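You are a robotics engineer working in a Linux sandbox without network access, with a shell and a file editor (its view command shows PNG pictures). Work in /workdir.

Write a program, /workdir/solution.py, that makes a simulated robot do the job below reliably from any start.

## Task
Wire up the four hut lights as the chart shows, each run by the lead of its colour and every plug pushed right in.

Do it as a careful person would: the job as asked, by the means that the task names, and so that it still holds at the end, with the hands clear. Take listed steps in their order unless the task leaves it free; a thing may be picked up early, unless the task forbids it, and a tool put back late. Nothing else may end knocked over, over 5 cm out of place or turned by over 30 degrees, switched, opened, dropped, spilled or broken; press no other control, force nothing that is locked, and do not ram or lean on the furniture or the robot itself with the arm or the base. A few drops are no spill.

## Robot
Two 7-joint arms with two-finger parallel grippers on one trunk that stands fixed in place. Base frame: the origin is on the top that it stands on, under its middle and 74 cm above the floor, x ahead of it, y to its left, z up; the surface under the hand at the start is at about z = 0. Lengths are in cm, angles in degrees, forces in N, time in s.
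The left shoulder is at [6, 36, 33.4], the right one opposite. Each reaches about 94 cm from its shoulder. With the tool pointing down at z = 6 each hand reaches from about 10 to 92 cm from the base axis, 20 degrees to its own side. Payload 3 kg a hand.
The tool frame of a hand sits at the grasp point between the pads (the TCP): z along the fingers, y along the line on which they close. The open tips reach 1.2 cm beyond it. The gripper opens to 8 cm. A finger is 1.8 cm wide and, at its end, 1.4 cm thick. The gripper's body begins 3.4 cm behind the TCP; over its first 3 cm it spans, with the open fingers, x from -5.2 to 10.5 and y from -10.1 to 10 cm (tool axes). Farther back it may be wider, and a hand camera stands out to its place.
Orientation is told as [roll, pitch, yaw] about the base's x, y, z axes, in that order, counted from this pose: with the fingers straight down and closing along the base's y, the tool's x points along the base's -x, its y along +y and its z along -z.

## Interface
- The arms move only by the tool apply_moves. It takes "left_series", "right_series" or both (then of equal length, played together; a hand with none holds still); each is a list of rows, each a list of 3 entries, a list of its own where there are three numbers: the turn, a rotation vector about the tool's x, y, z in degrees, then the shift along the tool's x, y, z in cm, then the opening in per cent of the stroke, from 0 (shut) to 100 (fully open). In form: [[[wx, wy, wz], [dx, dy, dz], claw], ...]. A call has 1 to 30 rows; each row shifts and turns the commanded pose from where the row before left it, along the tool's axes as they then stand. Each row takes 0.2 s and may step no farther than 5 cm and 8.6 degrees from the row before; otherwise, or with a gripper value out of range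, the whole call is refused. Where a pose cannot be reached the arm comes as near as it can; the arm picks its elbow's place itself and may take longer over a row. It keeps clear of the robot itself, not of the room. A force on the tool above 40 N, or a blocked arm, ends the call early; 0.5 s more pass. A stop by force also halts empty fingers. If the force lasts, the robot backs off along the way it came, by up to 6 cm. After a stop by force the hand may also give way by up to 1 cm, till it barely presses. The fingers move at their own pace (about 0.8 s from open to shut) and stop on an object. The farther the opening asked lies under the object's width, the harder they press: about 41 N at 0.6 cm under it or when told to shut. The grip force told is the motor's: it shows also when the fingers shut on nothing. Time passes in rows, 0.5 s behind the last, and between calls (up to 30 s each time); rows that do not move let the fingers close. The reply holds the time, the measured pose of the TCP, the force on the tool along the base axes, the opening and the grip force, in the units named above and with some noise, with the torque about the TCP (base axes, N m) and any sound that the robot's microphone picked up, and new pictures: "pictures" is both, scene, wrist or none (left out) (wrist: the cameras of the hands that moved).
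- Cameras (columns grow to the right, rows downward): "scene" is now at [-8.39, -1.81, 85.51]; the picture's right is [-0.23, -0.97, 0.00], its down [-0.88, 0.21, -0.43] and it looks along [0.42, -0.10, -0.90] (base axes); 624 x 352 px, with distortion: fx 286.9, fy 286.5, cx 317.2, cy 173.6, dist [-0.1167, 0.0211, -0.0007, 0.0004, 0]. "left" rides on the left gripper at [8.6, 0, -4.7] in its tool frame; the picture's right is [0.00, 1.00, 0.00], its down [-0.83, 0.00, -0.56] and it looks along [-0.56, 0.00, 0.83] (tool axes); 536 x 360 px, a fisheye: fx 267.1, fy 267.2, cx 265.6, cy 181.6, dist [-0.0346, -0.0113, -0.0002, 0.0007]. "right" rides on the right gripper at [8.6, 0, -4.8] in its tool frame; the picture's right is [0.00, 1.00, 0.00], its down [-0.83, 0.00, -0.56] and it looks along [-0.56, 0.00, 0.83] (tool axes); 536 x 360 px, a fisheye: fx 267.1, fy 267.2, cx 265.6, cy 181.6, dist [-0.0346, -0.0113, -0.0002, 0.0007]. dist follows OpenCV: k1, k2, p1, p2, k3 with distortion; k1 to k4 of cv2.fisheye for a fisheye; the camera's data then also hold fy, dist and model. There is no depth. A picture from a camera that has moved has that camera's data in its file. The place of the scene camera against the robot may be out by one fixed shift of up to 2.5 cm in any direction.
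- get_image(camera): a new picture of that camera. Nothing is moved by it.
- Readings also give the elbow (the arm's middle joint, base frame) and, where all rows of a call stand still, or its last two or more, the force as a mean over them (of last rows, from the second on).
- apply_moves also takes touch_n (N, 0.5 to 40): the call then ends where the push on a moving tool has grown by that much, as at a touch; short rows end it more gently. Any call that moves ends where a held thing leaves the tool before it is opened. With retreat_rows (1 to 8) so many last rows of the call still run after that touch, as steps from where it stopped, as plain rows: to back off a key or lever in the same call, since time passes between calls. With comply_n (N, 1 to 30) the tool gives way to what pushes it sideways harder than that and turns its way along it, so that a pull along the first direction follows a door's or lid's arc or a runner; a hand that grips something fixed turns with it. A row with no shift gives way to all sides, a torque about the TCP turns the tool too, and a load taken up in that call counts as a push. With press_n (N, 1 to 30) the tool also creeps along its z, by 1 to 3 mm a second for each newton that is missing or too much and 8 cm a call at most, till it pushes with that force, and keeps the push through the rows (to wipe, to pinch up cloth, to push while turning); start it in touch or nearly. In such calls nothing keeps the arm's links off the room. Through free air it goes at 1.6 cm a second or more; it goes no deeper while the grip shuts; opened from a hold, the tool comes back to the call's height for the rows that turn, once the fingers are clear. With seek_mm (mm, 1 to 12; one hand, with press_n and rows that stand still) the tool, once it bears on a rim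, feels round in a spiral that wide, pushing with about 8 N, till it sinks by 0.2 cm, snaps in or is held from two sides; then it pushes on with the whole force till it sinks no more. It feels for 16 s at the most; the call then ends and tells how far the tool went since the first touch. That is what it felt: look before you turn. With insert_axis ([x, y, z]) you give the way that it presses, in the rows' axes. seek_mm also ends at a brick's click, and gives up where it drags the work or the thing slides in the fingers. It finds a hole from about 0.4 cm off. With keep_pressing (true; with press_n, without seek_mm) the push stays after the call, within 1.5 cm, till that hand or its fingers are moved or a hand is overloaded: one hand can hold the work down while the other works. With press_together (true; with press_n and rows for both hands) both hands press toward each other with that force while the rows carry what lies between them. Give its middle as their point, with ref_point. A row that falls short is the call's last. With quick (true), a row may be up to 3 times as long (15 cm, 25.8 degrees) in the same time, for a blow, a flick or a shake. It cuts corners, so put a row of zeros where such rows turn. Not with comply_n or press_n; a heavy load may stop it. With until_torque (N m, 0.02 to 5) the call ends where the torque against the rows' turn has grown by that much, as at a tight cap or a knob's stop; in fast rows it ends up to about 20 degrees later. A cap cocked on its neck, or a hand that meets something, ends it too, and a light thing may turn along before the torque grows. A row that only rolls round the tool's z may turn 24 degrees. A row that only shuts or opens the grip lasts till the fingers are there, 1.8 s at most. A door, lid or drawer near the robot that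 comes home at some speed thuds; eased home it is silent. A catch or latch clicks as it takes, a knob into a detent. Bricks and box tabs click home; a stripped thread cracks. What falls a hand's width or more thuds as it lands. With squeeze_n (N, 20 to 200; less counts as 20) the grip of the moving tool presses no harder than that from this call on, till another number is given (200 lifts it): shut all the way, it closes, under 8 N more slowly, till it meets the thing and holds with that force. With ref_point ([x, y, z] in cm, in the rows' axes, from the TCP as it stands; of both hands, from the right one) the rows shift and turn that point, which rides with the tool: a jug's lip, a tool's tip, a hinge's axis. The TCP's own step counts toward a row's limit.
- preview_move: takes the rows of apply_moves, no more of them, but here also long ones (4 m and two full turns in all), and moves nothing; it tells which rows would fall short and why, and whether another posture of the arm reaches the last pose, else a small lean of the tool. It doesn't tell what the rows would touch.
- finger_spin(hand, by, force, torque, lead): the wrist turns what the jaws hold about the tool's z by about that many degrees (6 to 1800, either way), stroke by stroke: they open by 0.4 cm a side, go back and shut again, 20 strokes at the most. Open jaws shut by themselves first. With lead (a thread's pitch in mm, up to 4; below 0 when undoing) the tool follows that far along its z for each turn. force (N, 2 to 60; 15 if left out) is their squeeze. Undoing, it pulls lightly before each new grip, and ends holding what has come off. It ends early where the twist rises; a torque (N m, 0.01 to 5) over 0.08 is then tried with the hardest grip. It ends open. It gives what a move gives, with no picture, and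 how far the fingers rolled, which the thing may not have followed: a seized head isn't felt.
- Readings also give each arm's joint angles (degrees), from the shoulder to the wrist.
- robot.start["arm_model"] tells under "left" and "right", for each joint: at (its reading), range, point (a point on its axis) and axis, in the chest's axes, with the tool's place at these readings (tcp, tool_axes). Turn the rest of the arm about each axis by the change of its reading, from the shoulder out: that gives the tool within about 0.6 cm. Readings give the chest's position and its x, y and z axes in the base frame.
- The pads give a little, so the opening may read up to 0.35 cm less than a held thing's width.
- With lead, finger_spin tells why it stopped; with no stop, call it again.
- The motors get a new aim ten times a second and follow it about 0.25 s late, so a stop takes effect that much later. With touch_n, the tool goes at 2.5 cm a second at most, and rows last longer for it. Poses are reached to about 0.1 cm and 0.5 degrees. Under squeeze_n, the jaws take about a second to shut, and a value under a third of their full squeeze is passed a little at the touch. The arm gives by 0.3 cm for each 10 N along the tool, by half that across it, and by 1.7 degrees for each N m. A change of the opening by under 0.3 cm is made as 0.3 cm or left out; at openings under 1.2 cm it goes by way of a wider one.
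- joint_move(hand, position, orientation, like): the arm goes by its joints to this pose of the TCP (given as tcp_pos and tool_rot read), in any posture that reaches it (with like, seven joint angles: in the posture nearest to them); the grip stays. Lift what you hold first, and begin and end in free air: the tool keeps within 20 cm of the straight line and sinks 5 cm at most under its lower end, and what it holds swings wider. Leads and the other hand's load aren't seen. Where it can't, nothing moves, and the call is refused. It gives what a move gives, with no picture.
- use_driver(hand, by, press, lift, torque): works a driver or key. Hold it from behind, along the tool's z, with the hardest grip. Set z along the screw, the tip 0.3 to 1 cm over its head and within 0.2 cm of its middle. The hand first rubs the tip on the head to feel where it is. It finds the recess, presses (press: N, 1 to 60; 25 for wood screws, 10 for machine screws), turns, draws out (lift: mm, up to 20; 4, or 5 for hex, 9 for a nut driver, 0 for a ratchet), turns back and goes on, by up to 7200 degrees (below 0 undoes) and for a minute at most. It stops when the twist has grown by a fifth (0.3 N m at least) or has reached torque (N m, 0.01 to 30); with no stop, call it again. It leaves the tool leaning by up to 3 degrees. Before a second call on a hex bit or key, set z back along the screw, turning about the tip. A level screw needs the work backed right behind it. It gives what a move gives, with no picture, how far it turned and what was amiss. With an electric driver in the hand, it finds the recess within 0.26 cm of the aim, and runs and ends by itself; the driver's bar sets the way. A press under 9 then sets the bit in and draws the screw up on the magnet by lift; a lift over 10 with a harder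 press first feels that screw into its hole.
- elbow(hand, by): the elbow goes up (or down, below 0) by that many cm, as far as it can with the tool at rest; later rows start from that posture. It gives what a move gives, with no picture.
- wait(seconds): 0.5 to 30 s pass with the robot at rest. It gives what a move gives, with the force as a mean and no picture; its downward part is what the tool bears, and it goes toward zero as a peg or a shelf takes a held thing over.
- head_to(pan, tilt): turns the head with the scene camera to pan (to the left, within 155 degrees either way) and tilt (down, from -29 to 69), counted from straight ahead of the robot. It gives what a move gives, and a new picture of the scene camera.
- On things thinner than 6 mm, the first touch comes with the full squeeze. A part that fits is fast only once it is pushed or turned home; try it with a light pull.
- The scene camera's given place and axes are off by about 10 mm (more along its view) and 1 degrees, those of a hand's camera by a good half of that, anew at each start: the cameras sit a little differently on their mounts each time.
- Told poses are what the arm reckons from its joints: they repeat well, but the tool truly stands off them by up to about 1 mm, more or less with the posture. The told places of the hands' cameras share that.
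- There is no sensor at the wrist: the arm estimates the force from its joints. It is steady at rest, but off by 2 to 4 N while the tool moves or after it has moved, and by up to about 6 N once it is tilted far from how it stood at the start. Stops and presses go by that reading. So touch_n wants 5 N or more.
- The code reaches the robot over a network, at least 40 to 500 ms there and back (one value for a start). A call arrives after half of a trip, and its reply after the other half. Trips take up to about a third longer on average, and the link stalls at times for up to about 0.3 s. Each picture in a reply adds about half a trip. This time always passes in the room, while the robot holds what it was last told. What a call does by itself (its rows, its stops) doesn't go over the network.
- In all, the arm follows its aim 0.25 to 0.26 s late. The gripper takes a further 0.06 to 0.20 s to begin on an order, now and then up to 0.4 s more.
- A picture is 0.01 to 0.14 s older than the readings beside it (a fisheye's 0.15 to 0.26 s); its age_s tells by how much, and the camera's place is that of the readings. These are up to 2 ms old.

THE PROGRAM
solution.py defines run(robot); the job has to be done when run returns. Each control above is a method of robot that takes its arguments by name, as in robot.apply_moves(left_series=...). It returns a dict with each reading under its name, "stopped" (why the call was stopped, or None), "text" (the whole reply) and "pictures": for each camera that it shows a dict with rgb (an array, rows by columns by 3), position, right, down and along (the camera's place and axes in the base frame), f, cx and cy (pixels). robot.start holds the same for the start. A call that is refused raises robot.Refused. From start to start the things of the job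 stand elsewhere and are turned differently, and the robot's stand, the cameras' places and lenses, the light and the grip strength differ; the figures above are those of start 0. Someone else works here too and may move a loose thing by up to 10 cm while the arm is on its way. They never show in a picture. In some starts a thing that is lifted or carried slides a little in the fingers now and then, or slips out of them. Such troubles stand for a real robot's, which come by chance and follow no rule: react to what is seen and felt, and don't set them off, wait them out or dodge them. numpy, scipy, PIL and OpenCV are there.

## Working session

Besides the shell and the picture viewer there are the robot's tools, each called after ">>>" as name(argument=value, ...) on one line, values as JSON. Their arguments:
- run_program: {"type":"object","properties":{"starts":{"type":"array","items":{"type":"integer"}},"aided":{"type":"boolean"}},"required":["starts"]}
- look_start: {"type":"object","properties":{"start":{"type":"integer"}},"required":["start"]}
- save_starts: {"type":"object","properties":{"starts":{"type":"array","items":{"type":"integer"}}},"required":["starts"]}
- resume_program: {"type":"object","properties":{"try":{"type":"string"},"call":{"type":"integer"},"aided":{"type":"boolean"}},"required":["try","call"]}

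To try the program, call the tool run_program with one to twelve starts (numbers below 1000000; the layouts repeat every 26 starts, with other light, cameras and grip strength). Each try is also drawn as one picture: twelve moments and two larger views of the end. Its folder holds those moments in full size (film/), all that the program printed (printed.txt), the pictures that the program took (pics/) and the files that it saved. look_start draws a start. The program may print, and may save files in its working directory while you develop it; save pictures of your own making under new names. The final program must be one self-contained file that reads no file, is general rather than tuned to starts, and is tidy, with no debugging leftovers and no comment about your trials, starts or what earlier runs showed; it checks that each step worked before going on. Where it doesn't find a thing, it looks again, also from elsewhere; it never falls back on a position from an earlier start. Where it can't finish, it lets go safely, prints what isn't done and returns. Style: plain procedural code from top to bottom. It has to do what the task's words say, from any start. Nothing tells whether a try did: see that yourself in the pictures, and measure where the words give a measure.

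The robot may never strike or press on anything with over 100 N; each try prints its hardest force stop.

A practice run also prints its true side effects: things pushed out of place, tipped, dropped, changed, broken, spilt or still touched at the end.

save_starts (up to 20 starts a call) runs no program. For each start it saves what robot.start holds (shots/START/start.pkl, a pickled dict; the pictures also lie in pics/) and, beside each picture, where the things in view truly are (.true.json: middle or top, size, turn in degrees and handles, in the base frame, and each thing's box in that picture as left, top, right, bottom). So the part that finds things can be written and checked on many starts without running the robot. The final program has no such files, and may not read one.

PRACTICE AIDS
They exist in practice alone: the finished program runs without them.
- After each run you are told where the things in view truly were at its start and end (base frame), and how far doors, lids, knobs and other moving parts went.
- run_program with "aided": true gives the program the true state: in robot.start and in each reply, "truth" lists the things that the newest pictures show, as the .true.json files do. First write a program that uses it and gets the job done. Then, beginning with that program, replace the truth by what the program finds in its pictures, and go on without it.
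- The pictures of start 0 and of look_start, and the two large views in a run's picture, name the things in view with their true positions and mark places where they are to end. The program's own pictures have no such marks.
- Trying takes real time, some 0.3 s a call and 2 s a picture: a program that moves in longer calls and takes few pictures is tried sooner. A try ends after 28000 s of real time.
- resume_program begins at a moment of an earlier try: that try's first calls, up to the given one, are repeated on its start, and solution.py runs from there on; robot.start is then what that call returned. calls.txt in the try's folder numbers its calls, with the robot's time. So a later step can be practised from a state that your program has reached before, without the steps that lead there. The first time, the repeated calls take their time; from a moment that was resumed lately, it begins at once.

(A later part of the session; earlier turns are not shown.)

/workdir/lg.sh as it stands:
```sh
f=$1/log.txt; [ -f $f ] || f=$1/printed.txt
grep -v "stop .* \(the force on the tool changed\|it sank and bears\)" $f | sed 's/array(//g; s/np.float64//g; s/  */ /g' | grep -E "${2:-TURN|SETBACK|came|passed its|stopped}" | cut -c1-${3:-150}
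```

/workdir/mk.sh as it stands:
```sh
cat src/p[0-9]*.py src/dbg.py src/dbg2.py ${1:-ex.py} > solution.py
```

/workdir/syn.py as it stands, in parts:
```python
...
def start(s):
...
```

```bash
cd /workdir && for r in runs/040_*; do echo "== $r"; sh lg.sh $r "SETBACK|WIDE|stop |SNAP|pressed .* False" 200 | head -20; sh lg.sh $r "TURN" 100 | wc -l; done
```

```text
== runs/040_start61102
379 seek 20 [ 37.03 -33.48 3.55] 1.22 [-4.1 0.3 0.8] SNAP
425 seek 20 [ 37.79 -21.36 3.47] 1.22 [-1.9 -0.6 2. ] SNAP
487 seek 20 [ 37.38 -43.22 3.47] 1.27 [-3.4 -0.1 0.6] SNAP
536 seek 20 [ 37.74 -13.4 3.51] 1.24 [-2.6 -1.4 1. ] SNAP
595 seek 20 [37.61 -5.47 3.42] 1.24 [-2.3 -0.7 0.6] SNAP
648 seek 20 [36.88 1.87 3.5 ] 1.22 [-1.4 -2.1 1. ] SNAP
710 seek 20 [37.57 -9.48 3.37] 1.24 [-3. -0.1 1. ] SNAP
765 seek 20 [37.01 11.12 3.58] 1.22 [-1.2 0.5 -0.8] SNAP
823 seek 20 [ 37.84 -17.45 3.45] 1.22 [-0.8 1. 0.6] SNAP
871 seek 20 [37.3 20.07 3.55] 1.22 [-2.1 -1.8 0.8] SNAP
15
== runs/040_start61105
388 seek 20 [ 37.42 -33.52 3.55] 1.22 [-2. -0.9 0.3] SNAP
436 seek 20 [ 37.67 -21.35 3.41] 1.27 [-0.4 -1.1 -1.2] SNAP
640 straighten 20 [ 37.42 -43.35 3.31] 1.27 [-18.2 6.3 7.6] SNAP
692 seek 20 [ 37.69 -13.43 3.5 ] 1.27 [ 0.6 -2. 0.7] SNAP
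755 seek 20 [37.4 -5.32 3.54] 1.22 [ 0.1 -0.8 -0.1] SNAP
817 SETBACK it did not go in
836 SETBACK the right arm found no way
855 WIDE 2
875 stop left stopped in row 1 (left hand): the force on the tool passed its limit at 40 N (the readings are from after the stop); the commanded pose is now the mea
923 stop left stopped in row 1 (left hand): the held thing left the tool; the commanded pose is now the measured one
923 SETBACK it did not come up
1016 seek 20 [37.64 1.94 3.46] 1.22 [-0.6 -1.5 1.2] SNAP
1141 seek 20 [37.52 -9.66 3.59] 1.22 [-1.4 -0.2 1.9] SNAP
1196 seek 20 [37.25 11.11 3.57] 1.22 [ 0.7 -1.8 -0.3] SNAP
1266 seek 20 [ 37.53 -17.55 3.47] 1.24 [ 0. -0.3 0.7] SNAP
1326 seek 20 [37.33 20.05 3.55] 1.27 [ 0.8 -1.2 1.2] SNAP
23
== runs/040_start61109
502 seek 20 [ 32.44 -28.72 3.44] 1.25 [-0.8 1.9 -1.2] SNAP
569 seek 20 [ 32.8 -16.3 3.39] 1.23 [-3.5 0.2 1.6] SNAP
583 SETBACK the right arm found no way
900 seek 20 [32.69 -8.36 3.44] 1.25 [-3.5 -0.5 1.8] SNAP
1480 SETBACK the right arm found no way
1535 seek 20 [32.41 -0.49 3.42] 1.23 [-1.7 0.2 -0.3] SNAP
1595 seek 20 [32.67 7.03 3.77] 1.23 [-1.7 -0.6 0.4] SNAP
1666 seek 20 [32.64 -4.39 3.55] 1.25 [-2.7 -0.1 -1.1] SNAP
1790 seek 20 [32.31 16.16 3.73] 1.25 [-0.4 -0.3 0. ] SNAP
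2053 SETBACK the right arm found no way
2267 straighten 16 [ 32.06 -38.29 3.96] 1.21 [-15.6 -4.4 -0.2] SNAP
2315 stop left stopped in row 10 (left hand): the force on the tool passed its limit at 40 N (the readings are from after the stop); the commanded pose is now the me
2424 SETBACK the right arm found no way
2592 SETBACK the right arm found no way
2709 seek 20 [32.25 24.91 3.53] 1.25 [-1.1 2.6 1.1] SNAP
2772 seek 20 [ 32.49 -12.51 3.6 ] 1.23 [-1.2 -1.2 -2.1] SNAP
41
== runs/040_start61111
210 SETBACK the fingers did not get it
448 stop left stopped in row 1 (left hand): the force on the tool passed its limit at 40 N (the readings are from after the stop); the commanded pose is now the mea
544 seek 20 [ 37.54 -33.54 3.47] 1.23 [-2.4 -1. 1.3] SNAP
595 seek 20 [ 37.68 -21.28 3.41] 1.23 [-2.3 -0.1 0.2] SNAP
657 seek 20 [ 37.43 -43.27 3.49] 1.25 [-3.3 0.5 -2.2] SNAP
704 seek 20 [ 37.55 -13.43 3.39] 1.25 [-2.8 0.2 -0.9] SNAP
769 seek 20 [37.71 -5.53 3.43] 1.23 [-4.9 1. -1.8] SNAP
825 seek 20 [38.29 1.99 3.79] 1.23 [-1.6 0.5 -1.3] SNAP
879 seek 20 [37.7 -9.54 3.38] 1.25 [-0.8 0.4 -1.3] SNAP
929 seek 20 [37.37 11.16 3.5 ] 1.25 [-1.4 0.4 -0.8] SNAP
986 seek 20 [ 37.8 -17.57 3.48] 1.23 [-2.1 2. -1.2] SNAP
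1047 seek 20 [37.04 19.99 3.56] 1.23 [-0.4 -0.4 0.1] SNAP
19
== runs/040_start61112
260 stop left stopped in row 1 (left hand): the force on the tool passed its limit at 40 N (the readings are from after the stop); the commanded pose is now the mea
371 seek 20 [ 37.26 -33.53 3.51] 1.25 [-1.4 0.9 -0.4] SNAP
415 seek 20 [ 37.66 -21.39 3.47] 1.25 [ 0.8 -0.9 1.2] SNAP
597 seek 20 [ 37.41 -43.23 3.53] 1.22 [-3.1 0.9 -1.7] SNAP
660 straighten 20 [ 37.76 -13.46 3.17] 1.25 [-19.3 -1.4 13.9] SNAP
712 seek 20 [37.89 -5.47 3.36] 1.25 [-1.3 -1.1 -0.9] SNAP
769 seek 20 [37.81 1.97 3.31] 1.25 [-2.7 0.8 0.3] SNAP
830 seek 20 [37.5 -9.49 3.45] 1.22 [-1.5 0.4 -0.9] SNAP
887 seek 20 [37.25 11.13 3.54] 1.22 [ 1.5 -0.6 -1.8] SNAP
943 seek 20 [ 37.54 -17.49 3.42] 1.22 [-1.7 0.3 -0.5] SNAP
996 seek 20 [37.55 19.89 3.53] 1.25 [-0.3 -1.2 0.4] SNAP
18
== runs/040_start61114
220 SETBACK another lead lies there
317 stop left stopped in row 9 (left hand): the force on the tool passed its limit at 40 N (the readings are from after the stop); the commanded pose is now the mea
504 stop left stopped in row 2 (left hand): the held thing left the tool; the commanded pose is now the measured one
504 SETBACK it did not go in
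547 SETBACK the right arm was stopped on its way
668 straighten 16 [ 37.26 -38.43 3.63] 1.24 [-15.5 -2.6 7.4] SNAP
719 seek 20 [ 37.93 -26.49 3.46] 1.23 [-3.3 0.1 1.6] SNAP
968 seek 20 [ 37.28 -48.58 3.54] 1.22 [-1.9 0.4 1.6] SNAP
1017 seek 20 [ 37.88 -18.65 3.42] 1.24 [-1.4 0.2 0.5] SNAP
1126 seek 20 [ 37.68 -10.42 3.51] 1.24 [-2.3 -0.2 -2.4] SNAP
1175 seek 20 [37.45 -3.11 3.56] 1.24 [-1.5 -0.7 -1.1] SNAP
1229 seek 20 [ 37.58 -14.45 3.35] 1.23 [-3.1 -0.2 -0.2] SNAP
1282 seek 20 [37.19 6.26 3.44] 1.24 [-0.8 -0.6 -1.7] SNAP
1354 seek 20 [ 37.21 -22.32 3.51] 1.23 [-2.6 -0.9 -0.3] SNAP
1405 seek 20 [37.47 15.1 3.54] 1.22 [-1.7 -0.8 1.3] SNAP
25
== runs/040_start61117
432 seek 20 [ 37.45 -33.49 3.48] 1.24 [-0.9 -1.6 -0.6] SNAP
533 seek 20 [ 37.74 -21.38 3.39] 1.22 [-1.5 0.1 -2.2] SNAP
677 seek 20 [ 37.06 -43.22 3.56] 1.22 [-1. -1.6 -0.7] SNAP
726 seek 20 [ 37.67 -13.43 3.47] 1.24 [-0.6 0.5 -0.4] SNAP
863 SETBACK the left arm found no way
915 seek 20 [37.58 -9.5 3.39] 1.23 [-1.9 -2.1 -0.5] SNAP
983 straighten 20 [37.38 11. 3.25] 1.26 [-21.3 -6.1 14.1] SNAP
1147 straighten 20 [ 37.58 -17.49 3.16] 1.24 [-19.2 3.1 10.2] SNAP
1244 seek 20 [37.48 20.02 3.52] 1.24 [-2.3 -0.6 1. ] SNAP
1310 seek 20 [37.72 -5.67 3.35] 1.24 [ 0.8 -0.1 -0.9] SNAP
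1364 seek 20 [37.22 1.88 3.59] 1.23 [-1.2 0.9 -2.4] SNAP
25
== runs/040_start61118
334 seek 20 [ 37.47 -33.49 3.49] 1.24 [-3.7 0.6 -1.7] SNAP
381 seek 20 [ 37.57 -21.32 3.51] 1.22 [-1.9 0.4 0.8] SNAP
524 seek 20 [ 37.28 -43.24 3.5 ] 1.24 [-2.5 1.2 -0.7] SNAP
588 straighten 20 [ 37.61 -13.44 3.51] 1.22 [-21.5 14.7 12.1] SNAP
699 seek 20 [37.66 -5.49 3.48] 1.22 [-1.9 0.5 -0.8] SNAP
743 SETBACK the fingers did not get it
786 SETBACK the right arm was stopped on its way
903 straighten 20 [37.83 2.06 3.36] 1.24 [-12.2 -2.9 8.8] SNAP
956 seek 20 [37.61 -9.53 3.44] 1.24 [-0.8 -0.6 -1.3] SNAP
1013 straighten 16 [37.39 11.19 3.38] 1.24 [-17.3 -6.2 -3.3] SNAP
1067 seek 20 [ 37.56 -17.64 3.47] 1.22 [-0.5 2.4 -0.8] SNAP
1116 seek 20 [37.52 20.1 3.47] 1.24 [-0.6 0.4 -2.6] SNAP
20
== runs/040_start61120
448 seek 20 [ 37.48 -33.52 3.31] 1.22 [ 1.2 -2.4 1.2] SNAP
479 SETBACK it does not lie as it did
512 SETBACK the fingers did not get it
534 SETBACK the right arm found no way
553 WIDE 2
636 seek 20 [ 37.28 -21.67 3.53] 1.22 [-1. 0.3 -1.8] SNAP
791 straighten 16 [ 37.4 -43.41 3.22] 1.26 [-20.8 20.8 3.6] SNAP
836 seek 20 [ 37.55 -13.49 3.37] 1.22 [0.4 0.1 2.5] SNAP
898 seek 20 [37.57 -5.5 3.46] 1.22 [-1. -0.1 1.7] SNAP
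954 seek 20 [37.47 2.05 3.45] 1.22 [-1.5 0.4 -3.1] SNAP
1019 seek 20 [37.62 -9.5 3.37] 1.22 [0.3 0. 4.6] SNAP
1086 seek 20 [37.1 11.12 3.49] 1.22 [-1.3 -0.9 -1.3] SNAP
1106 SETBACK the right arm found no way
1120 WIDE 2
1158 seek 20 [ 37.77 -17.55 3.38] 1.26 [-1.1 -1.7 2.4] SNAP
1217 seek 20 [37.25 20.12 3.51] 1.22 [-2.8 0.4 -2.7] SNAP
21
== runs/040_start61122
458 seek 20 [ 37.26 -33.52 3.59] 1.22 [-0.7 0.3 -0.1] SNAP
514 seek 20 [ 37.68 -21.23 3.54] 1.22 [-3.1 0. 0.5] SNAP
585 seek 20 [ 37.4 -43.24 3.46] 1.22 [ 1.1 0.5 -1.7] SNAP
644 seek 20 [ 37.6 -13.5 3.5] 1.22 [0.2 0.1 0.5] SNAP
711 seek 20 [37.47 -5.41 3.55] 1.25 [-1.4 -0.1 -1.2] SNAP
771 seek 20 [37.72 2.13 3.69] 1.22 [-2. 0.5 -0.3] SNAP
1004 straighten 20 [37.94 -9.49 3.1 ] 1.25 [-18.3 5.6 9.9] SNAP
1073 seek 20 [36.98 11.17 3.58] 1.22 [ 0.7 -1.1 0.7] SNAP
1147 seek 20 [ 37.88 -17.47 3.4 ] 1.25 [-2.5 0.5 -1.3] SNAP
1201 seek 20 [37.45 20.01 3.55] 1.22 [ 0.1 -1.3 0.4] SNAP
18
== runs/040_start61123
333 SETBACK it slipped out on the way
386 seek 20 [ 37.49 -33.43 3.48] 1.22 [-0.6 0. -0.4] SNAP
442 seek 20 [ 37.63 -21.38 3.39] 1.23 [-1.6 -0.4 0.1] SNAP
506 stop left stopped in row 3 (left hand): the force on the tool passed its limit at 40 N (the readings are from after the stop); the commanded pose is now the mea
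506 seek 20 [ 37.47 -43.25 3.49] 1.22 [ 0.8 1.3 -0.4] SNAP
565 seek 20 [ 37.6 -13.4 3.5] 1.23 [ 0.6 0.6 -0.7] SNAP
587 SETBACK the right arm found no way
604 WIDE 2
692 seek 20 [37.86 -5.42 3.35] 1.22 [-0.6 0.7 0. ] SNAP
753 seek 20 [37.62 1.96 3.53] 1.23 [-0.5 0.7 -0.6] SNAP
823 seek 20 [37.85 -9.43 3.4 ] 1.22 [ 0.5 -1. -0.6] SNAP
882 seek 20 [36.95 11.13 3.59] 1.22 [-0.7 0.5 -0.3] SNAP
948 seek 20 [ 37.43 -17.41 3.6 ] 1.2 [ 0.4 1.2 -0.2] SNAP
1003 seek 20 [37.18 20.02 3.61] 1.2 [ 1.6 1.1 -1.3] SNAP
16
== runs/040_start61124
168 stop left stopped in row 1 (left hand): the force on the tool passed its limit at 40 N (the readings are from after the stop); the commanded pose is now the mea
170 stop left stopped in row 2 (left hand): the held thing left the tool; the commanded pose is now the measured one
170 SETBACK it did not come up
353 seek 20 [ 37.57 -33.58 3.45] 1.24 [ 0.1 1.2 -0.4] SNAP
396 seek 20 [ 37.62 -21.53 3.84] 1.17 [-0.1 -0.5 0.4] SNAP
496 SETBACK it did not come up
532 pressed 4 False
556 SETBACK there is no room to grip it as it stands
609 SETBACK it did not go in
695 seek 20 [ 37.83 -21.51 3.44] 1.24 [-1.4 -0.3 0.4] SNAP
970 seek 20 [ 37.51 -43.24 3.47] 1.23 [ 0.2 0. -0.8] SNAP
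1022 seek 20 [ 37.55 -13.38 3.46] 1.22 [-4.5 -1.7 1.4] SNAP
1084 seek 20 [37.75 -5.52 3.49] 1.23 [-2.3 0.7 -1.4] SNAP
1143 seek 20 [38.19 1.83 3.63] 1.2 [-1.8 0. 0.6] SNAP
1194 seek 20 [37.7 -9.5 3.35] 1.23 [-0.5 0.8 -0.7] SNAP
1242 seek 20 [37.04 11.1 3.66] 1.22 [-0.2 -0.2 -0.7] SNAP
1302 seek 20 [ 37.45 -17.58 3.55] 1.24 [-1.4 0.5 0. ] SNAP
1359 seek 20 [37.28 20.1 3.52] 1.22 [-5.7 0. 0. ] SNAP
26
```

```bash
cd /workdir && cat src/p0_head.py src/p2_move.py src/p7_act.py
```

```text
"""Wire up four hut lights: every lead's two plugs go into the sockets that the chart names.

The robot places the row of boxes and reads the chart. Then it looks over the table and takes one step, again and
again: it draws a lead aside or into reach, or it picks a plug up and pushes it into its socket till it snaps in.

Lengths are in cm, angles in degrees, forces in N, all in the robot's base frame.
"""
import heapq
import itertools

import cv2
import numpy as np
from scipy import ndimage
from scipy.linalg import block_diag
from scipy.optimize import least_squares
from scipy.sparse.csgraph import dijkstra
from scipy.spatial.distance import cdist
from scipy.spatial.transform import Rotation

HANDS = ("left", "right")
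OTHER = {"left": "right", "right": "left"}
UP = np.array([0.0, 0.0, 1.0])

# A plug, measured along its axis from the middle of its barrel.
PLUG_RADIUS, PIN_RADIUS, BARREL_HALF, PIN_END, BOOT_END = 0.7, 0.2, 1.3, 2.2, -2.3
CORD_LENGTH = 48.5

# The row of boxes, measured along its front from the dimmer's middle socket to the left.
SOCKETS = {"red hut": 33.5, "yellow hut": 24.5, "cells": 15.5, "IN": 8.0, "1": 4.0, "2": 0.0, "3": -4.0, "4": -8.0,
           "green hut": -20.0, "blue hut": -30.0}
SOCKET_HEIGHT, ROW_END = 2.6, 37.0

# The table, measured in the same way: its right end, the end of the part that is worked on, and of its free part.
SIDE_WALL, NEAR_END, FREE_END = -45.5, 78.0, 128.5

# What the program knows: filled in by run().
world = {}


class Setback(Exception):
    """A step did not work; the caller may try it in another way."""


def unit(v):
    return v / np.linalg.norm(v, axis=-1, keepdims=True)


def heading(yaw):
    return np.array([np.cos(np.radians(yaw)), np.sin(np.radians(yaw)), 0.0])


def yaw_of(v):
    return float(np.degrees(np.arctan2(v[1], v[0])))


def wrap(angle):
    return (angle + 180) % 360 - 180




# ---------------------------------------------------------------- moving

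STILL = (np.zeros(3), np.zeros(3))


def note(reply):
    """Keep the readings of a reply."""
    if "left_tcp_pos" in reply:
        world["reading"] = reply
    return reply


def reading(hand, name):
    return np.array(world["reading"][f"{hand}_{name}"], float)


def joints(hand):
    return reading(hand, "joint angles")


def finger_gap(hand):
    return float(reading(hand, "finger_gap"))


def tool_pose(hand):
    axes = Rotation.from_euler("xyz", reading(hand, "tool_rot"), degrees=True).as_matrix() @ TOOL_DOWN
    return reading(hand, "tcp_pos"), axes


def play(robot, hand, rows, **options):
    """Play rows of (turn, shift) with the opening that this hand was last given."""
    series = [[[float(v) for v in turn], [float(v) for v in shift], world["opening"][hand]] for turn, shift in rows]
    return note(robot.apply_moves(**{f"{hand}_series": series}, **options))


def set_fingers(robot, hand, gap):
    """Open or shut the fingers to this gap."""
    opening = min(gap / 0.08, 100.0)
    if world["opening"][hand] != opening:
        world["opening"][hand] = opening
        play(robot, hand, [STILL])


def glide(robot, hand, position, axes=None, step=2.0, **options):
    """Move the tool in a straight line; tells how far from its aim it ended."""
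    start, now = tool_pose(hand)
    turn = Rotation.from_matrix(now.T @ (now if axes is None else axes)).as_rotvec(degrees=True)
    count = int(min(30, max(np.linalg.norm(position - start) / step, np.linalg.norm(turn) / 6) + 1))
    rows = []
    for _ in range(count):
        rows.append((turn / count, now.T @ (position - start) / count))
        now = now @ Rotation.from_rotvec(turn / count, degrees=True).as_matrix()
    play(robot, hand, rows, **options)
    return np.linalg.norm(tool_pose(hand)[0] - position)


def is_at(hand, posture):
    """Whether the elbow and the tool stand as in this posture."""
    return abs(np.diff(link_frames(hand, [posture, joints(hand)])[1], axis=0)).max() < 4


def follow(robot, hand, route):
    """Take the arm along a route of postures, in shorter moves where one is refused; ends where it can't go on."""
    route = list(route)
    while route:
        axes, origins = link_frames(hand, route[0])
        angles = Rotation.from_matrix(axes[0, 6] @ TOOL_DOWN).as_euler("xyz", degrees=True)
        try:
            reply = note(robot.joint_move(hand=hand, position=origins[0, 6].tolist(), orientation=angles.tolist(),
                                          like=route[0].tolist()))
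        except robot.Refused:
            if np.linalg.norm(route[0] - joints(hand)) > 30:
                route.insert(0, (route[0] + joints(hand)) / 2)
                continue
            world["refused"][hand] = np.vstack([world["refused"][hand], route[0]])
            world["socket postures"].clear()
            return
        if reply["stopped"]:
            raise Setback(f"the {hand} arm was stopped on its way")
        if abs(joints(hand) - route.pop(0)).max() > 15:
            return


def travel(robot, hand, goals, costs, leash=None, spare=None):
    """Take the arm through free air to one of the goal postures; by the spare route, if it finds no other."""
    for _ in range(5):
        if leash:
            path = plan_carry(hand, (joints(hand)[None], np.zeros(1)), (goals, costs), leash)
            route = None if path is None else carrying_route(hand, path)
        else:
            route = plan_travel(hand, joints(hand), goals, costs, finger_gap(hand), joints(OTHER[hand]))
        route, spare = route or spare, None
        if not route:
            break
        follow(robot, hand, route)
        if is_at(hand, route[-1]) and np.linalg.norm(tool_pose(hand)[0] - link_frames(hand, route[-1])[1][0, 6]) < 0.8:
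            return
        costs = costs + 0.5 * (abs(goals - route[-1]).max(1) < 25)
    raise Setback(f"the {hand} arm found no way")


def park(robot, hand):
    """Fold an arm up, out of the way."""
    if not is_at(hand, PARK[hand]):
        travel(robot, hand, PARK[hand][None], np.zeros(1))


def call_up(robot, hand):
    """Make this the working hand; the other one gets out of its way."""
    park(robot, OTHER[hand])
    world["hands"] = hand, OTHER[hand]


# ---------------------------------------------------------------- doing it

def holds(hand, grip):
    """Whether the shut fingers stand as far apart as what they are meant to hold."""
    return grip["widths"][0] < finger_gap(hand) < grip["widths"][1]


def refit(plug, view, from_behind):
    """How far off a second view shows a plug, and how it dips, which shows from behind; None if nothing fits."""
    both = [plug["view"], view]
    for views, lift, dip, least in ((both, 0.5, 0, 0.8), (both, 0, 0, 0.8), (both, 0, 25 * from_behind, 0.8),
                                    (both, 0.5, 0, 0.65), (both, 0, 0, 0.65), ([view], 0, 0, 0.65)):
        middle, axis, fit = fit_plug(views, plug["colour"], plug["middle"], plug["yaw"], [1, 1, lift, 30, dip], dip)
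        off, dip = middle - plug["middle"], np.degrees(np.arcsin(-axis[2]))
        if fit > least and np.linalg.norm(off[:2]) < 0.8 and dip > 18:
            return off, dip
        if fit > least and np.linalg.norm(off) < 0.8 and off[2] > -0.25:
            return np.r_[off[:2], (off[2] - 0.15) * (off[2] > 0.3)], 0.0
    return None


def points_back(plug, view):
    """Whether a view shows the cord before a plug, and none behind it."""
    ahead, behind = (marks_in(view, patch(plug["middle"], plug["yaw"] + turn, (2.8, 4.0), (-0.9, 0.9)))
                     for turn in (0, 180))
    own = MARK[plug["colour"]]
    return (ahead == own).mean() > 0.1 and (behind == own).mean() < 0.02 and (behind == BARE).mean() > 0.7


def look_again(robot, way):
    """From above a grip, check that the lead still lies there; gives how far off a plug lies, and how it dips."""
    grip, view = way["grip"], mark_colours(take_view(robot, way["hand"]))
    plug, colour, found = grip["plug"], grip["plug"]["colour"], None
    marks = marks_in(view, patch(grip["point"], grip["yaw"], (-0.6, 0.6), (-0.5, 0.5)))
    own, doubted = (marks == MARK[colour]).mean(), tried(colour, near=grip["point"])
    if own < 0.1 and (marks == BARE).mean() > 0.5 and not doubted:
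        raise Setback("it no longer lies there")
    if grip["part"] == "plug" and (marks == UNSEEN).mean() < 0.3:
        if foreign(marks, colour).mean() > max(3 * own, 0.5):
            raise Setback("another lead lies there")
        found = refit(plug, view, bool(way["socket"]))
        if not found and not doubted:
            raise Setback("it does not lie as it did")
    off, dip = found or (np.zeros(3), 0.0)
    if way["socket"] and not dip and points_back(plug, view):
        raise Setback("it points the other way")
    return off, dip


def pick_up(robot, way):
    """Grip the lead and lift it; gives the plug's middle and its axis in the tool's frame."""
    hand, grip = way["hand"], way["grip"]
    call_up(robot, hand)
    set_fingers(robot, hand, grip["gap"])
    travel(robot, hand, way["path"][:1], np.zeros(1), spare=way["approach"])
    off, dip = look_again(robot, way)
    lean = Rotation.from_rotvec(dip * heading(grip["yaw"] + 90), degrees=True).as_matrix()
    above, (position, axes) = grip["poses"]
    middle = grip["point"] + grip["back"] * heading(grip["yaw"])
    middle, position, axes = middle + off, middle + off + lean @ (position - middle), lean @ axes
    if dip and hand_room(position, axes, grip["gap"]) < 0.3:
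        raise Setback("there is no room to grip it as it stands")
    glide(robot, hand, position - 0.6 * axes[:, 2], axes, touch_n=8)
    if glide(robot, hand, position, axes, step=0.07, touch_n=6) > 0.45:
        raise Setback("the fingers met something on their way down")
    set_fingers(robot, hand, 0)
    position, axes = tool_pose(hand)
    if not holds(hand, grip):
        raise Setback("the fingers did not get it")
    if glide(robot, hand, *above, touch_n=12) > 1.5 or not holds(hand, grip):
        raise Setback("it did not come up")
    return axes.T @ (middle - position) * [1, 0, 1], unit(axes.T @ lean @ heading(grip["yaw"]) * [1, 0, 1])


def put_down(robot, hand, poses, gap):
    """From the upper of two poses, lower the lead to the other, let go and rise again."""
    glide(robot, hand, *poses[1], touch_n=8)
    set_fingers(robot, hand, gap)
    glide(robot, hand, *poses[0])


def straighten(robot, hand, home, axis):
    """Press a plug that sticks aslant in its socket and lead it into line; tells whether it snapped home.

    The line is sought lower down as well, since the plug may sit high in the fingers, and in rings at last."""
    side, shares = np.array([0.0, 1.0, 0.0]), np.linspace(0, 1, 9)[:, None]
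    angles = np.pi * shares
    ring = np.sin(angles) * (np.cos(3 * angles) * side + np.sin(3 * angles) * np.cross(axis, side))
    for more, lower, radius in ((-4, 0, 0), (-4, 0, 0), (0, 0.2, 0), (0, 0.45, 0), (0, 0.7, 0), (0, 0.2, 0.15),
                                (5, 0.1, 0.25)):
        position, axes = tool_pose(hand)
        off = np.cross(axis, np.cross(axes.T @ (home - lower * UP - position), axis))
        rows = [(np.zeros(3), shift) for shift in np.diff(1.3 * shares * off + radius * ring, axis=0)]
        reply = play(robot, hand, rows + [STILL] * 3, press_n=PUSH + more, insert_axis=axis.tolist())
        sideways = np.linalg.norm(np.cross(axes @ axis, reading(hand, "contact_force")))
        if "heard: snap" in reply["text"] or reply["stopped"] or sideways > 18:
            break
    return "heard: snap" in reply["text"]


def push_home(robot, hand, name, held, axis):
    """Put the held plug into a socket, feeling for the hole; tells whether it snapped in."""
    inward, axes = heading(world["row"][1]), tool_pose(hand)[1]
    axes = Rotation.align_vectors([inward], [axes @ axis])[0].as_matrix() @ axes
    above, before, home = (position for position, _ in socket_poses(name, axes, held))
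    for spiral, push in ((6, PUSH), (10, PUSH), (10, PUSH + 8)):
        if finger_gap(hand) < 1.0 or glide(robot, hand, before, axes, step=1.2, touch_n=10) > 0.6:
            break
        reply = play(robot, hand, [STILL] * 3, press_n=push, seek_mm=spiral, insert_axis=axis.tolist())
        sank, slid = "it sank" in (reply["stopped"] or ""), (tool_pose(hand)[0] - home) @ inward > 0.5
        if "heard: snap" in reply["text"] or (sank and not slid and straighten(robot, hand, home, axis)):
            set_fingers(robot, hand, GRIP_GAP)
            glide(robot, hand, above, axes)
            return True
        glide(robot, hand, tool_pose(hand)[0] - 1.7 * inward, axes)
        if slid:
            break
    glide(robot, hand, above, axes)
    return False


def do_step(robot, way):
    """Pick a lead up, carry it, and put it down or plug it in."""
    hand, grip = way["hand"], way["grip"]
    held, axis = pick_up(robot, way)
    travel(robot, hand, *way["goals"], way["leash"], spare=list(way["path"]))
    if not holds(hand, grip):
        raise Setback("it slipped out on the way")
    if not way["socket"]:
        put_down(robot, hand, way["drop"], release_gap(grip))
    elif push_home(robot, hand, way["socket"], held, axis):
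        world["seated"].add(way["socket"])
    else:
        raise Setback("it did not go in")


def let_go(robot, way):
    """After a setback: put back what the hand holds, and leave it open and above the table."""
    hand, grip = way["hand"], way["grip"]
    if world["opening"][hand] == 0 and holds(hand, grip) and tool_pose(hand)[0][2] > 3.5:
        try:
            travel(robot, hand, way["path"][:1], np.zeros(1), (*way["leash"][:3], ()))
            above, (position, axes) = grip["poses"]
            put_down(robot, hand, [above, (position + 0.35 * UP, axes)], grip["gap"])
        except Setback:
            glide(robot, hand, tool_pose(hand)[0] * [1, 1, 0] + 2.2 * UP, touch_n=7)
    set_fingers(robot, hand, grip["gap"])
    position, axes = tool_pose(hand)
    if position[2] < 5.5:
        glide(robot, hand, position - (5.8 - position[2]) / -axes[2, 2] * axes[:, 2])


def look_down(robot, places):
    """Views from above these places, the nearest first, by the working hand as far as it gets there."""
    views = []
    while places:
        here = tool_pose(world["hands"][0])[0]
        place = places.pop(int(np.argmin([np.linalg.norm(place - here) for place in places])))
        for hand in world["hands"]:
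            try:
                call_up(robot, hand)
                views.append(mark_colours(look_at(robot, hand, place, 0, 6, 27, leeway=2)))
                break
            except Setback:
                continue
    return views


def survey(robot, turn, behind, alongs):
    """Views of a stretch of the table; the places to look from differ a little from turn to turn."""
    shift = (0, 3, -3)[turn % 3]
    return look_down(robot, [on_row(behind - shift / 3, along + shift) for along in alongs])


def looks_seated(views, colour, name):
    """Whether the views show a plug in this socket, and no farther out than one that is pushed right in."""
    socket, yaw = at_socket(name), world["row"][1]
    for view in views:
        marks = marks_in(view, patch(socket, yaw, (-3.3, -2.1), (-0.25, 0.25)))
        if np.linalg.norm(view["place"] - socket) < 40 and (marks == BARE).mean() > 0.55:
            return False
    view = best_view(views, at_socket(name, 2.8))
    middle, _, fit = fit_plug([view], colour, at_socket(name, BARREL_HALF), yaw, [1, 0.3, 0, 0, 0])
    return fit < 0.5 or row_coordinates(middle)[0] > -BARREL_HALF - 0.35


def press_again(robot, name):
    """Feel for the plug in a socket and press it right in; a socket that is found empty counts as free again."""
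    tilt, hand = min(itertools.product(GRIP_BEHIND, HANDS), key=lambda pair: (
        socket_postures(pair[1], name, pair[0])[1].min(initial=99) + 0.25 * (pair[1] != world["hands"][0])))
    call_up(robot, hand)
    set_fingers(robot, hand, GRIP_GAP)
    travel(robot, hand, *socket_postures(hand, name, tilt))
    axes, inward = tool_pose(hand)[1], heading(world["row"][1])
    above, _, home = (position for position, _ in socket_poses(name, axes, in_hand(tilt)))
    glide(robot, hand, home - 0.3 * inward + 2.5 * UP, axes, touch_n=8)
    if glide(robot, hand, home - 0.3 * inward, axes, step=0.5, touch_n=8) < 0.6:
        set_fingers(robot, hand, 0)
        if finger_gap(hand) > 1.0:
            play(robot, hand, [STILL] * 12, press_n=PUSH + 2, insert_axis=(axes.T @ inward).tolist())
        else:
            world["seated"].remove(name)
        set_fingers(robot, hand, GRIP_GAP)
    glide(robot, hand, above, axes)


def mind_seated(robot, views):
    """See to a plug that no longer looks pushed right in; tells whether there was one."""
    for colour in world["wiring"]:
        for name in seated_ends(colour):
            if tried("press", name) < 2 and not looks_seated(views, colour, name):
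                world["tried"].append(({"press", name}, at_socket(name)))
                press_again(robot, name)
                return True
    return False


def press_all(robot):
    """Press every plug once more: a tug on its cord may have drawn it out by less than the pictures show."""
    for name in SOCKETS:
        for _ in range(2):
            try:
                press_again(robot, name)
                break
            except Setback:
                continue


def find_row(robot):
    """Place the row roughly by the scene camera, turning the head if it has to."""
    found = spot_row(camera_view(robot.start["pictures"]["scene"]))
    for pan, tilt in ((0, 60), (-25, 55), (20, 55), (0, 45), (-40, 65), (35, 65)):
        found = found or spot_row(camera_view(note(robot.head_to(pan=pan, tilt=tilt))["pictures"]["scene"]))
    if not found:
        raise Setback("the huts do not show")


def look_round(robot, hand, farther):
    """Views of this hand's half of the row from many sides."""
    views, side = [], 1 if hand == "left" else -1
    call_up(robot, hand)
    for behind, along, yaw, slant in ((-11, 24, 0, 0), (0, 24, 0, 40), (0, 14, 30, 50), (0, 4, 0, 50), (0, 0, -35, 40),
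                                      (-8, 0, -70, 10), (-8, 0, 60, 10)):
        target = on_row(behind, side * (along + farther), 4)
        try:
            views.append(look_at(robot, hand, target, side * yaw, slant, 23 + farther))
        except Setback:
            continue
    return views


def get_ready(robot):
    """Draw both hands out between the chart and the shelf, learn how their cameras sit, and place the row exactly."""
    for hand in HANDS:
        set_fingers(robot, hand, GRIP_GAP)
        glide(robot, hand, tool_pose(hand)[0] * [1, 1, 0] + 30.5 * UP, touch_n=12)
        glide(robot, hand, np.minimum(tool_pose(hand)[0], [on_row(2, 0)[0], 99, 99]), touch_n=12)
    views = {hand: [] for hand in HANDS}
    for farther in (0, 3, -2):
        for hand in HANDS[::-1]:
            views[hand] += look_round(robot, hand, farther)
        errors = {hand: mount_error(views[hand]) for hand in HANDS}
        if all(error is not None for error in errors.values()):
            world["mount"] = errors
            if find_sockets([camera_view(view, errors[hand]) for hand in HANDS for view in views[hand]
                             if view["along"][0] > 0.4]):
                return
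    raise Setback("the sockets do not show well enough")


def find_wiring(robot):
    """Read the chart, from another place and with the other hand if it has to."""
    for hand, (along, distance) in itertools.product(HANDS, ((0, 32), (-8, 32), (8, 35))):
        try:
            call_up(robot, hand)
            world["wiring"] = read_chart(look_at(robot, hand, on_row(20, along, 13), 0, 62, distance))
        except Setback:
            continue
        if world["wiring"]:
            return
    raise Setback("the chart can't be read")


def take_step(robot, way):
    """Do a step, and remember it if it seated no plug, so that the next try is made in another way."""
    grip = way["grip"]
    try:
        do_step(robot, way)
    except Setback:
        let_go(robot, way)
    if way["socket"] not in world["seated"]:
        tags = {grip["plug"]["colour"], grip["part"], grip["tilt"], way["hand"], way["socket"] or "tow"}
        world["tried"].append((tags, grip["point"]))


def wire_up(robot):
    """Look, take the best step, and look again, till all plugs are felt and seen to sit in their sockets."""
    idle, pressed = 0, False
    for turn in range(70):
        try:
            views = survey(robot, turn, -9.7, (53, 27, 1, -25))
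            if views and mind_seated(robot, views):
                continue
        except Setback:
            continue
        if len(world["seated"]) == len(SOCKETS):
            if pressed:
                return
            press_all(robot)
            pressed = True
            continue
        table = map_table(views, NEAR_END)
        if idle or due_lead_missing(table):
            table = map_table(views + survey(robot, turn, -4, (78, 104)), FREE_END)
        world.setdefault("berths", share_out_berths(table))
        way = choose_step(table)
        if way:
            take_step(robot, way)
            idle, pressed = 0, False
        elif idle == 5:
            return
        else:
            idle += 1


def stand_clear(robot):
    """Leave both hands open and well away from the work."""
    for hand in world["hands"]:
        try:
            set_fingers(robot, hand, max(finger_gap(hand), GRIP_GAP))
            if "row" in world:
                park(robot, hand)
        except (Setback, robot.Refused):
            glide(robot, hand, np.maximum(tool_pose(hand)[0], [-99, -99, 18]), touch_n=10)


def run(robot):
    world.clear()
    world.update({"reading": robot.start, "opening": {hand: 100.0 for hand in HANDS}, "hands": HANDS, "seated": set(),
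                  "mount": {hand: np.zeros(6) for hand in HANDS}, "tried": [], "socket postures": {},
                  "refused": {hand: np.full((1, 7), 999.0) for hand in HANDS},
                  "white": {hand: np.ones(3) for hand in HANDS}})
    try:
        find_row(robot)
        get_ready(robot)
        find_wiring(robot)
        wire_up(robot)
    except (Setback, robot.Refused) as why:
        print(f"Had to stop: {why}.")
    stand_clear(robot)
    empty = [name for name in SOCKETS if name not in world["seated"]]
    print(f"Not done: no plug is in {', '.join(empty)}." if empty else "All ten plugs are pushed right in.")
```

```bash
cd /workdir && cat fin.sh mk.sh && sh fin.sh && python lint.py solution.py | grep -v shadows; wc -l solution.py; python - <<'E'
import re
s=open('solution.py').read()
print([ (s[:m.start()].count('\n')+1, len(m.group())) for m in re.finditer(r'\n{4,}',s)])
for m in re.finditer(r'\n+# -{20,}[^\n]*\n+',s): print(repr(m.group()[:6]), repr(m.group()[-30:]))
E
```

```text
cat src/p[0-9]*.py > solution.py
cat src/p[0-9]*.py src/dbg.py src/dbg2.py ${1:-ex.py} > solution.py
unused top {'run'}
no doc: ['unit', 'heading', 'yaw_of', 'wrap', 'tool_places', 'reading', 'joints', 'finger_gap', 'tool_pose', 'to_pixels', 'to_rays', 'level_grid', 'at_socket', 'marks_in', 'on_map', 'marks_on', 'plug_block', 'seated_ends', 'free_sockets', 'plugs_of', 'seated_block', 'run']
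1720 solution.py
[]
'\n\n\n# -' '--------------- arm geometry\n\n'
'\n\n\n# -' '--------------- room to move\n\n'
'\n\n\n# -' '--------------------- moving\n\n'
'\n\n\n# -' '-------------------- cameras\n\n'
'\n\n\n# -' '----------- the row of boxes\n\n'
'\n\n\n# -' '----------- seeing the leads\n\n'
'\n\n\n# -' '-------- choosing what to do\n\n'
'\n\n\n# -' '------------------- doing it\n\n'
```

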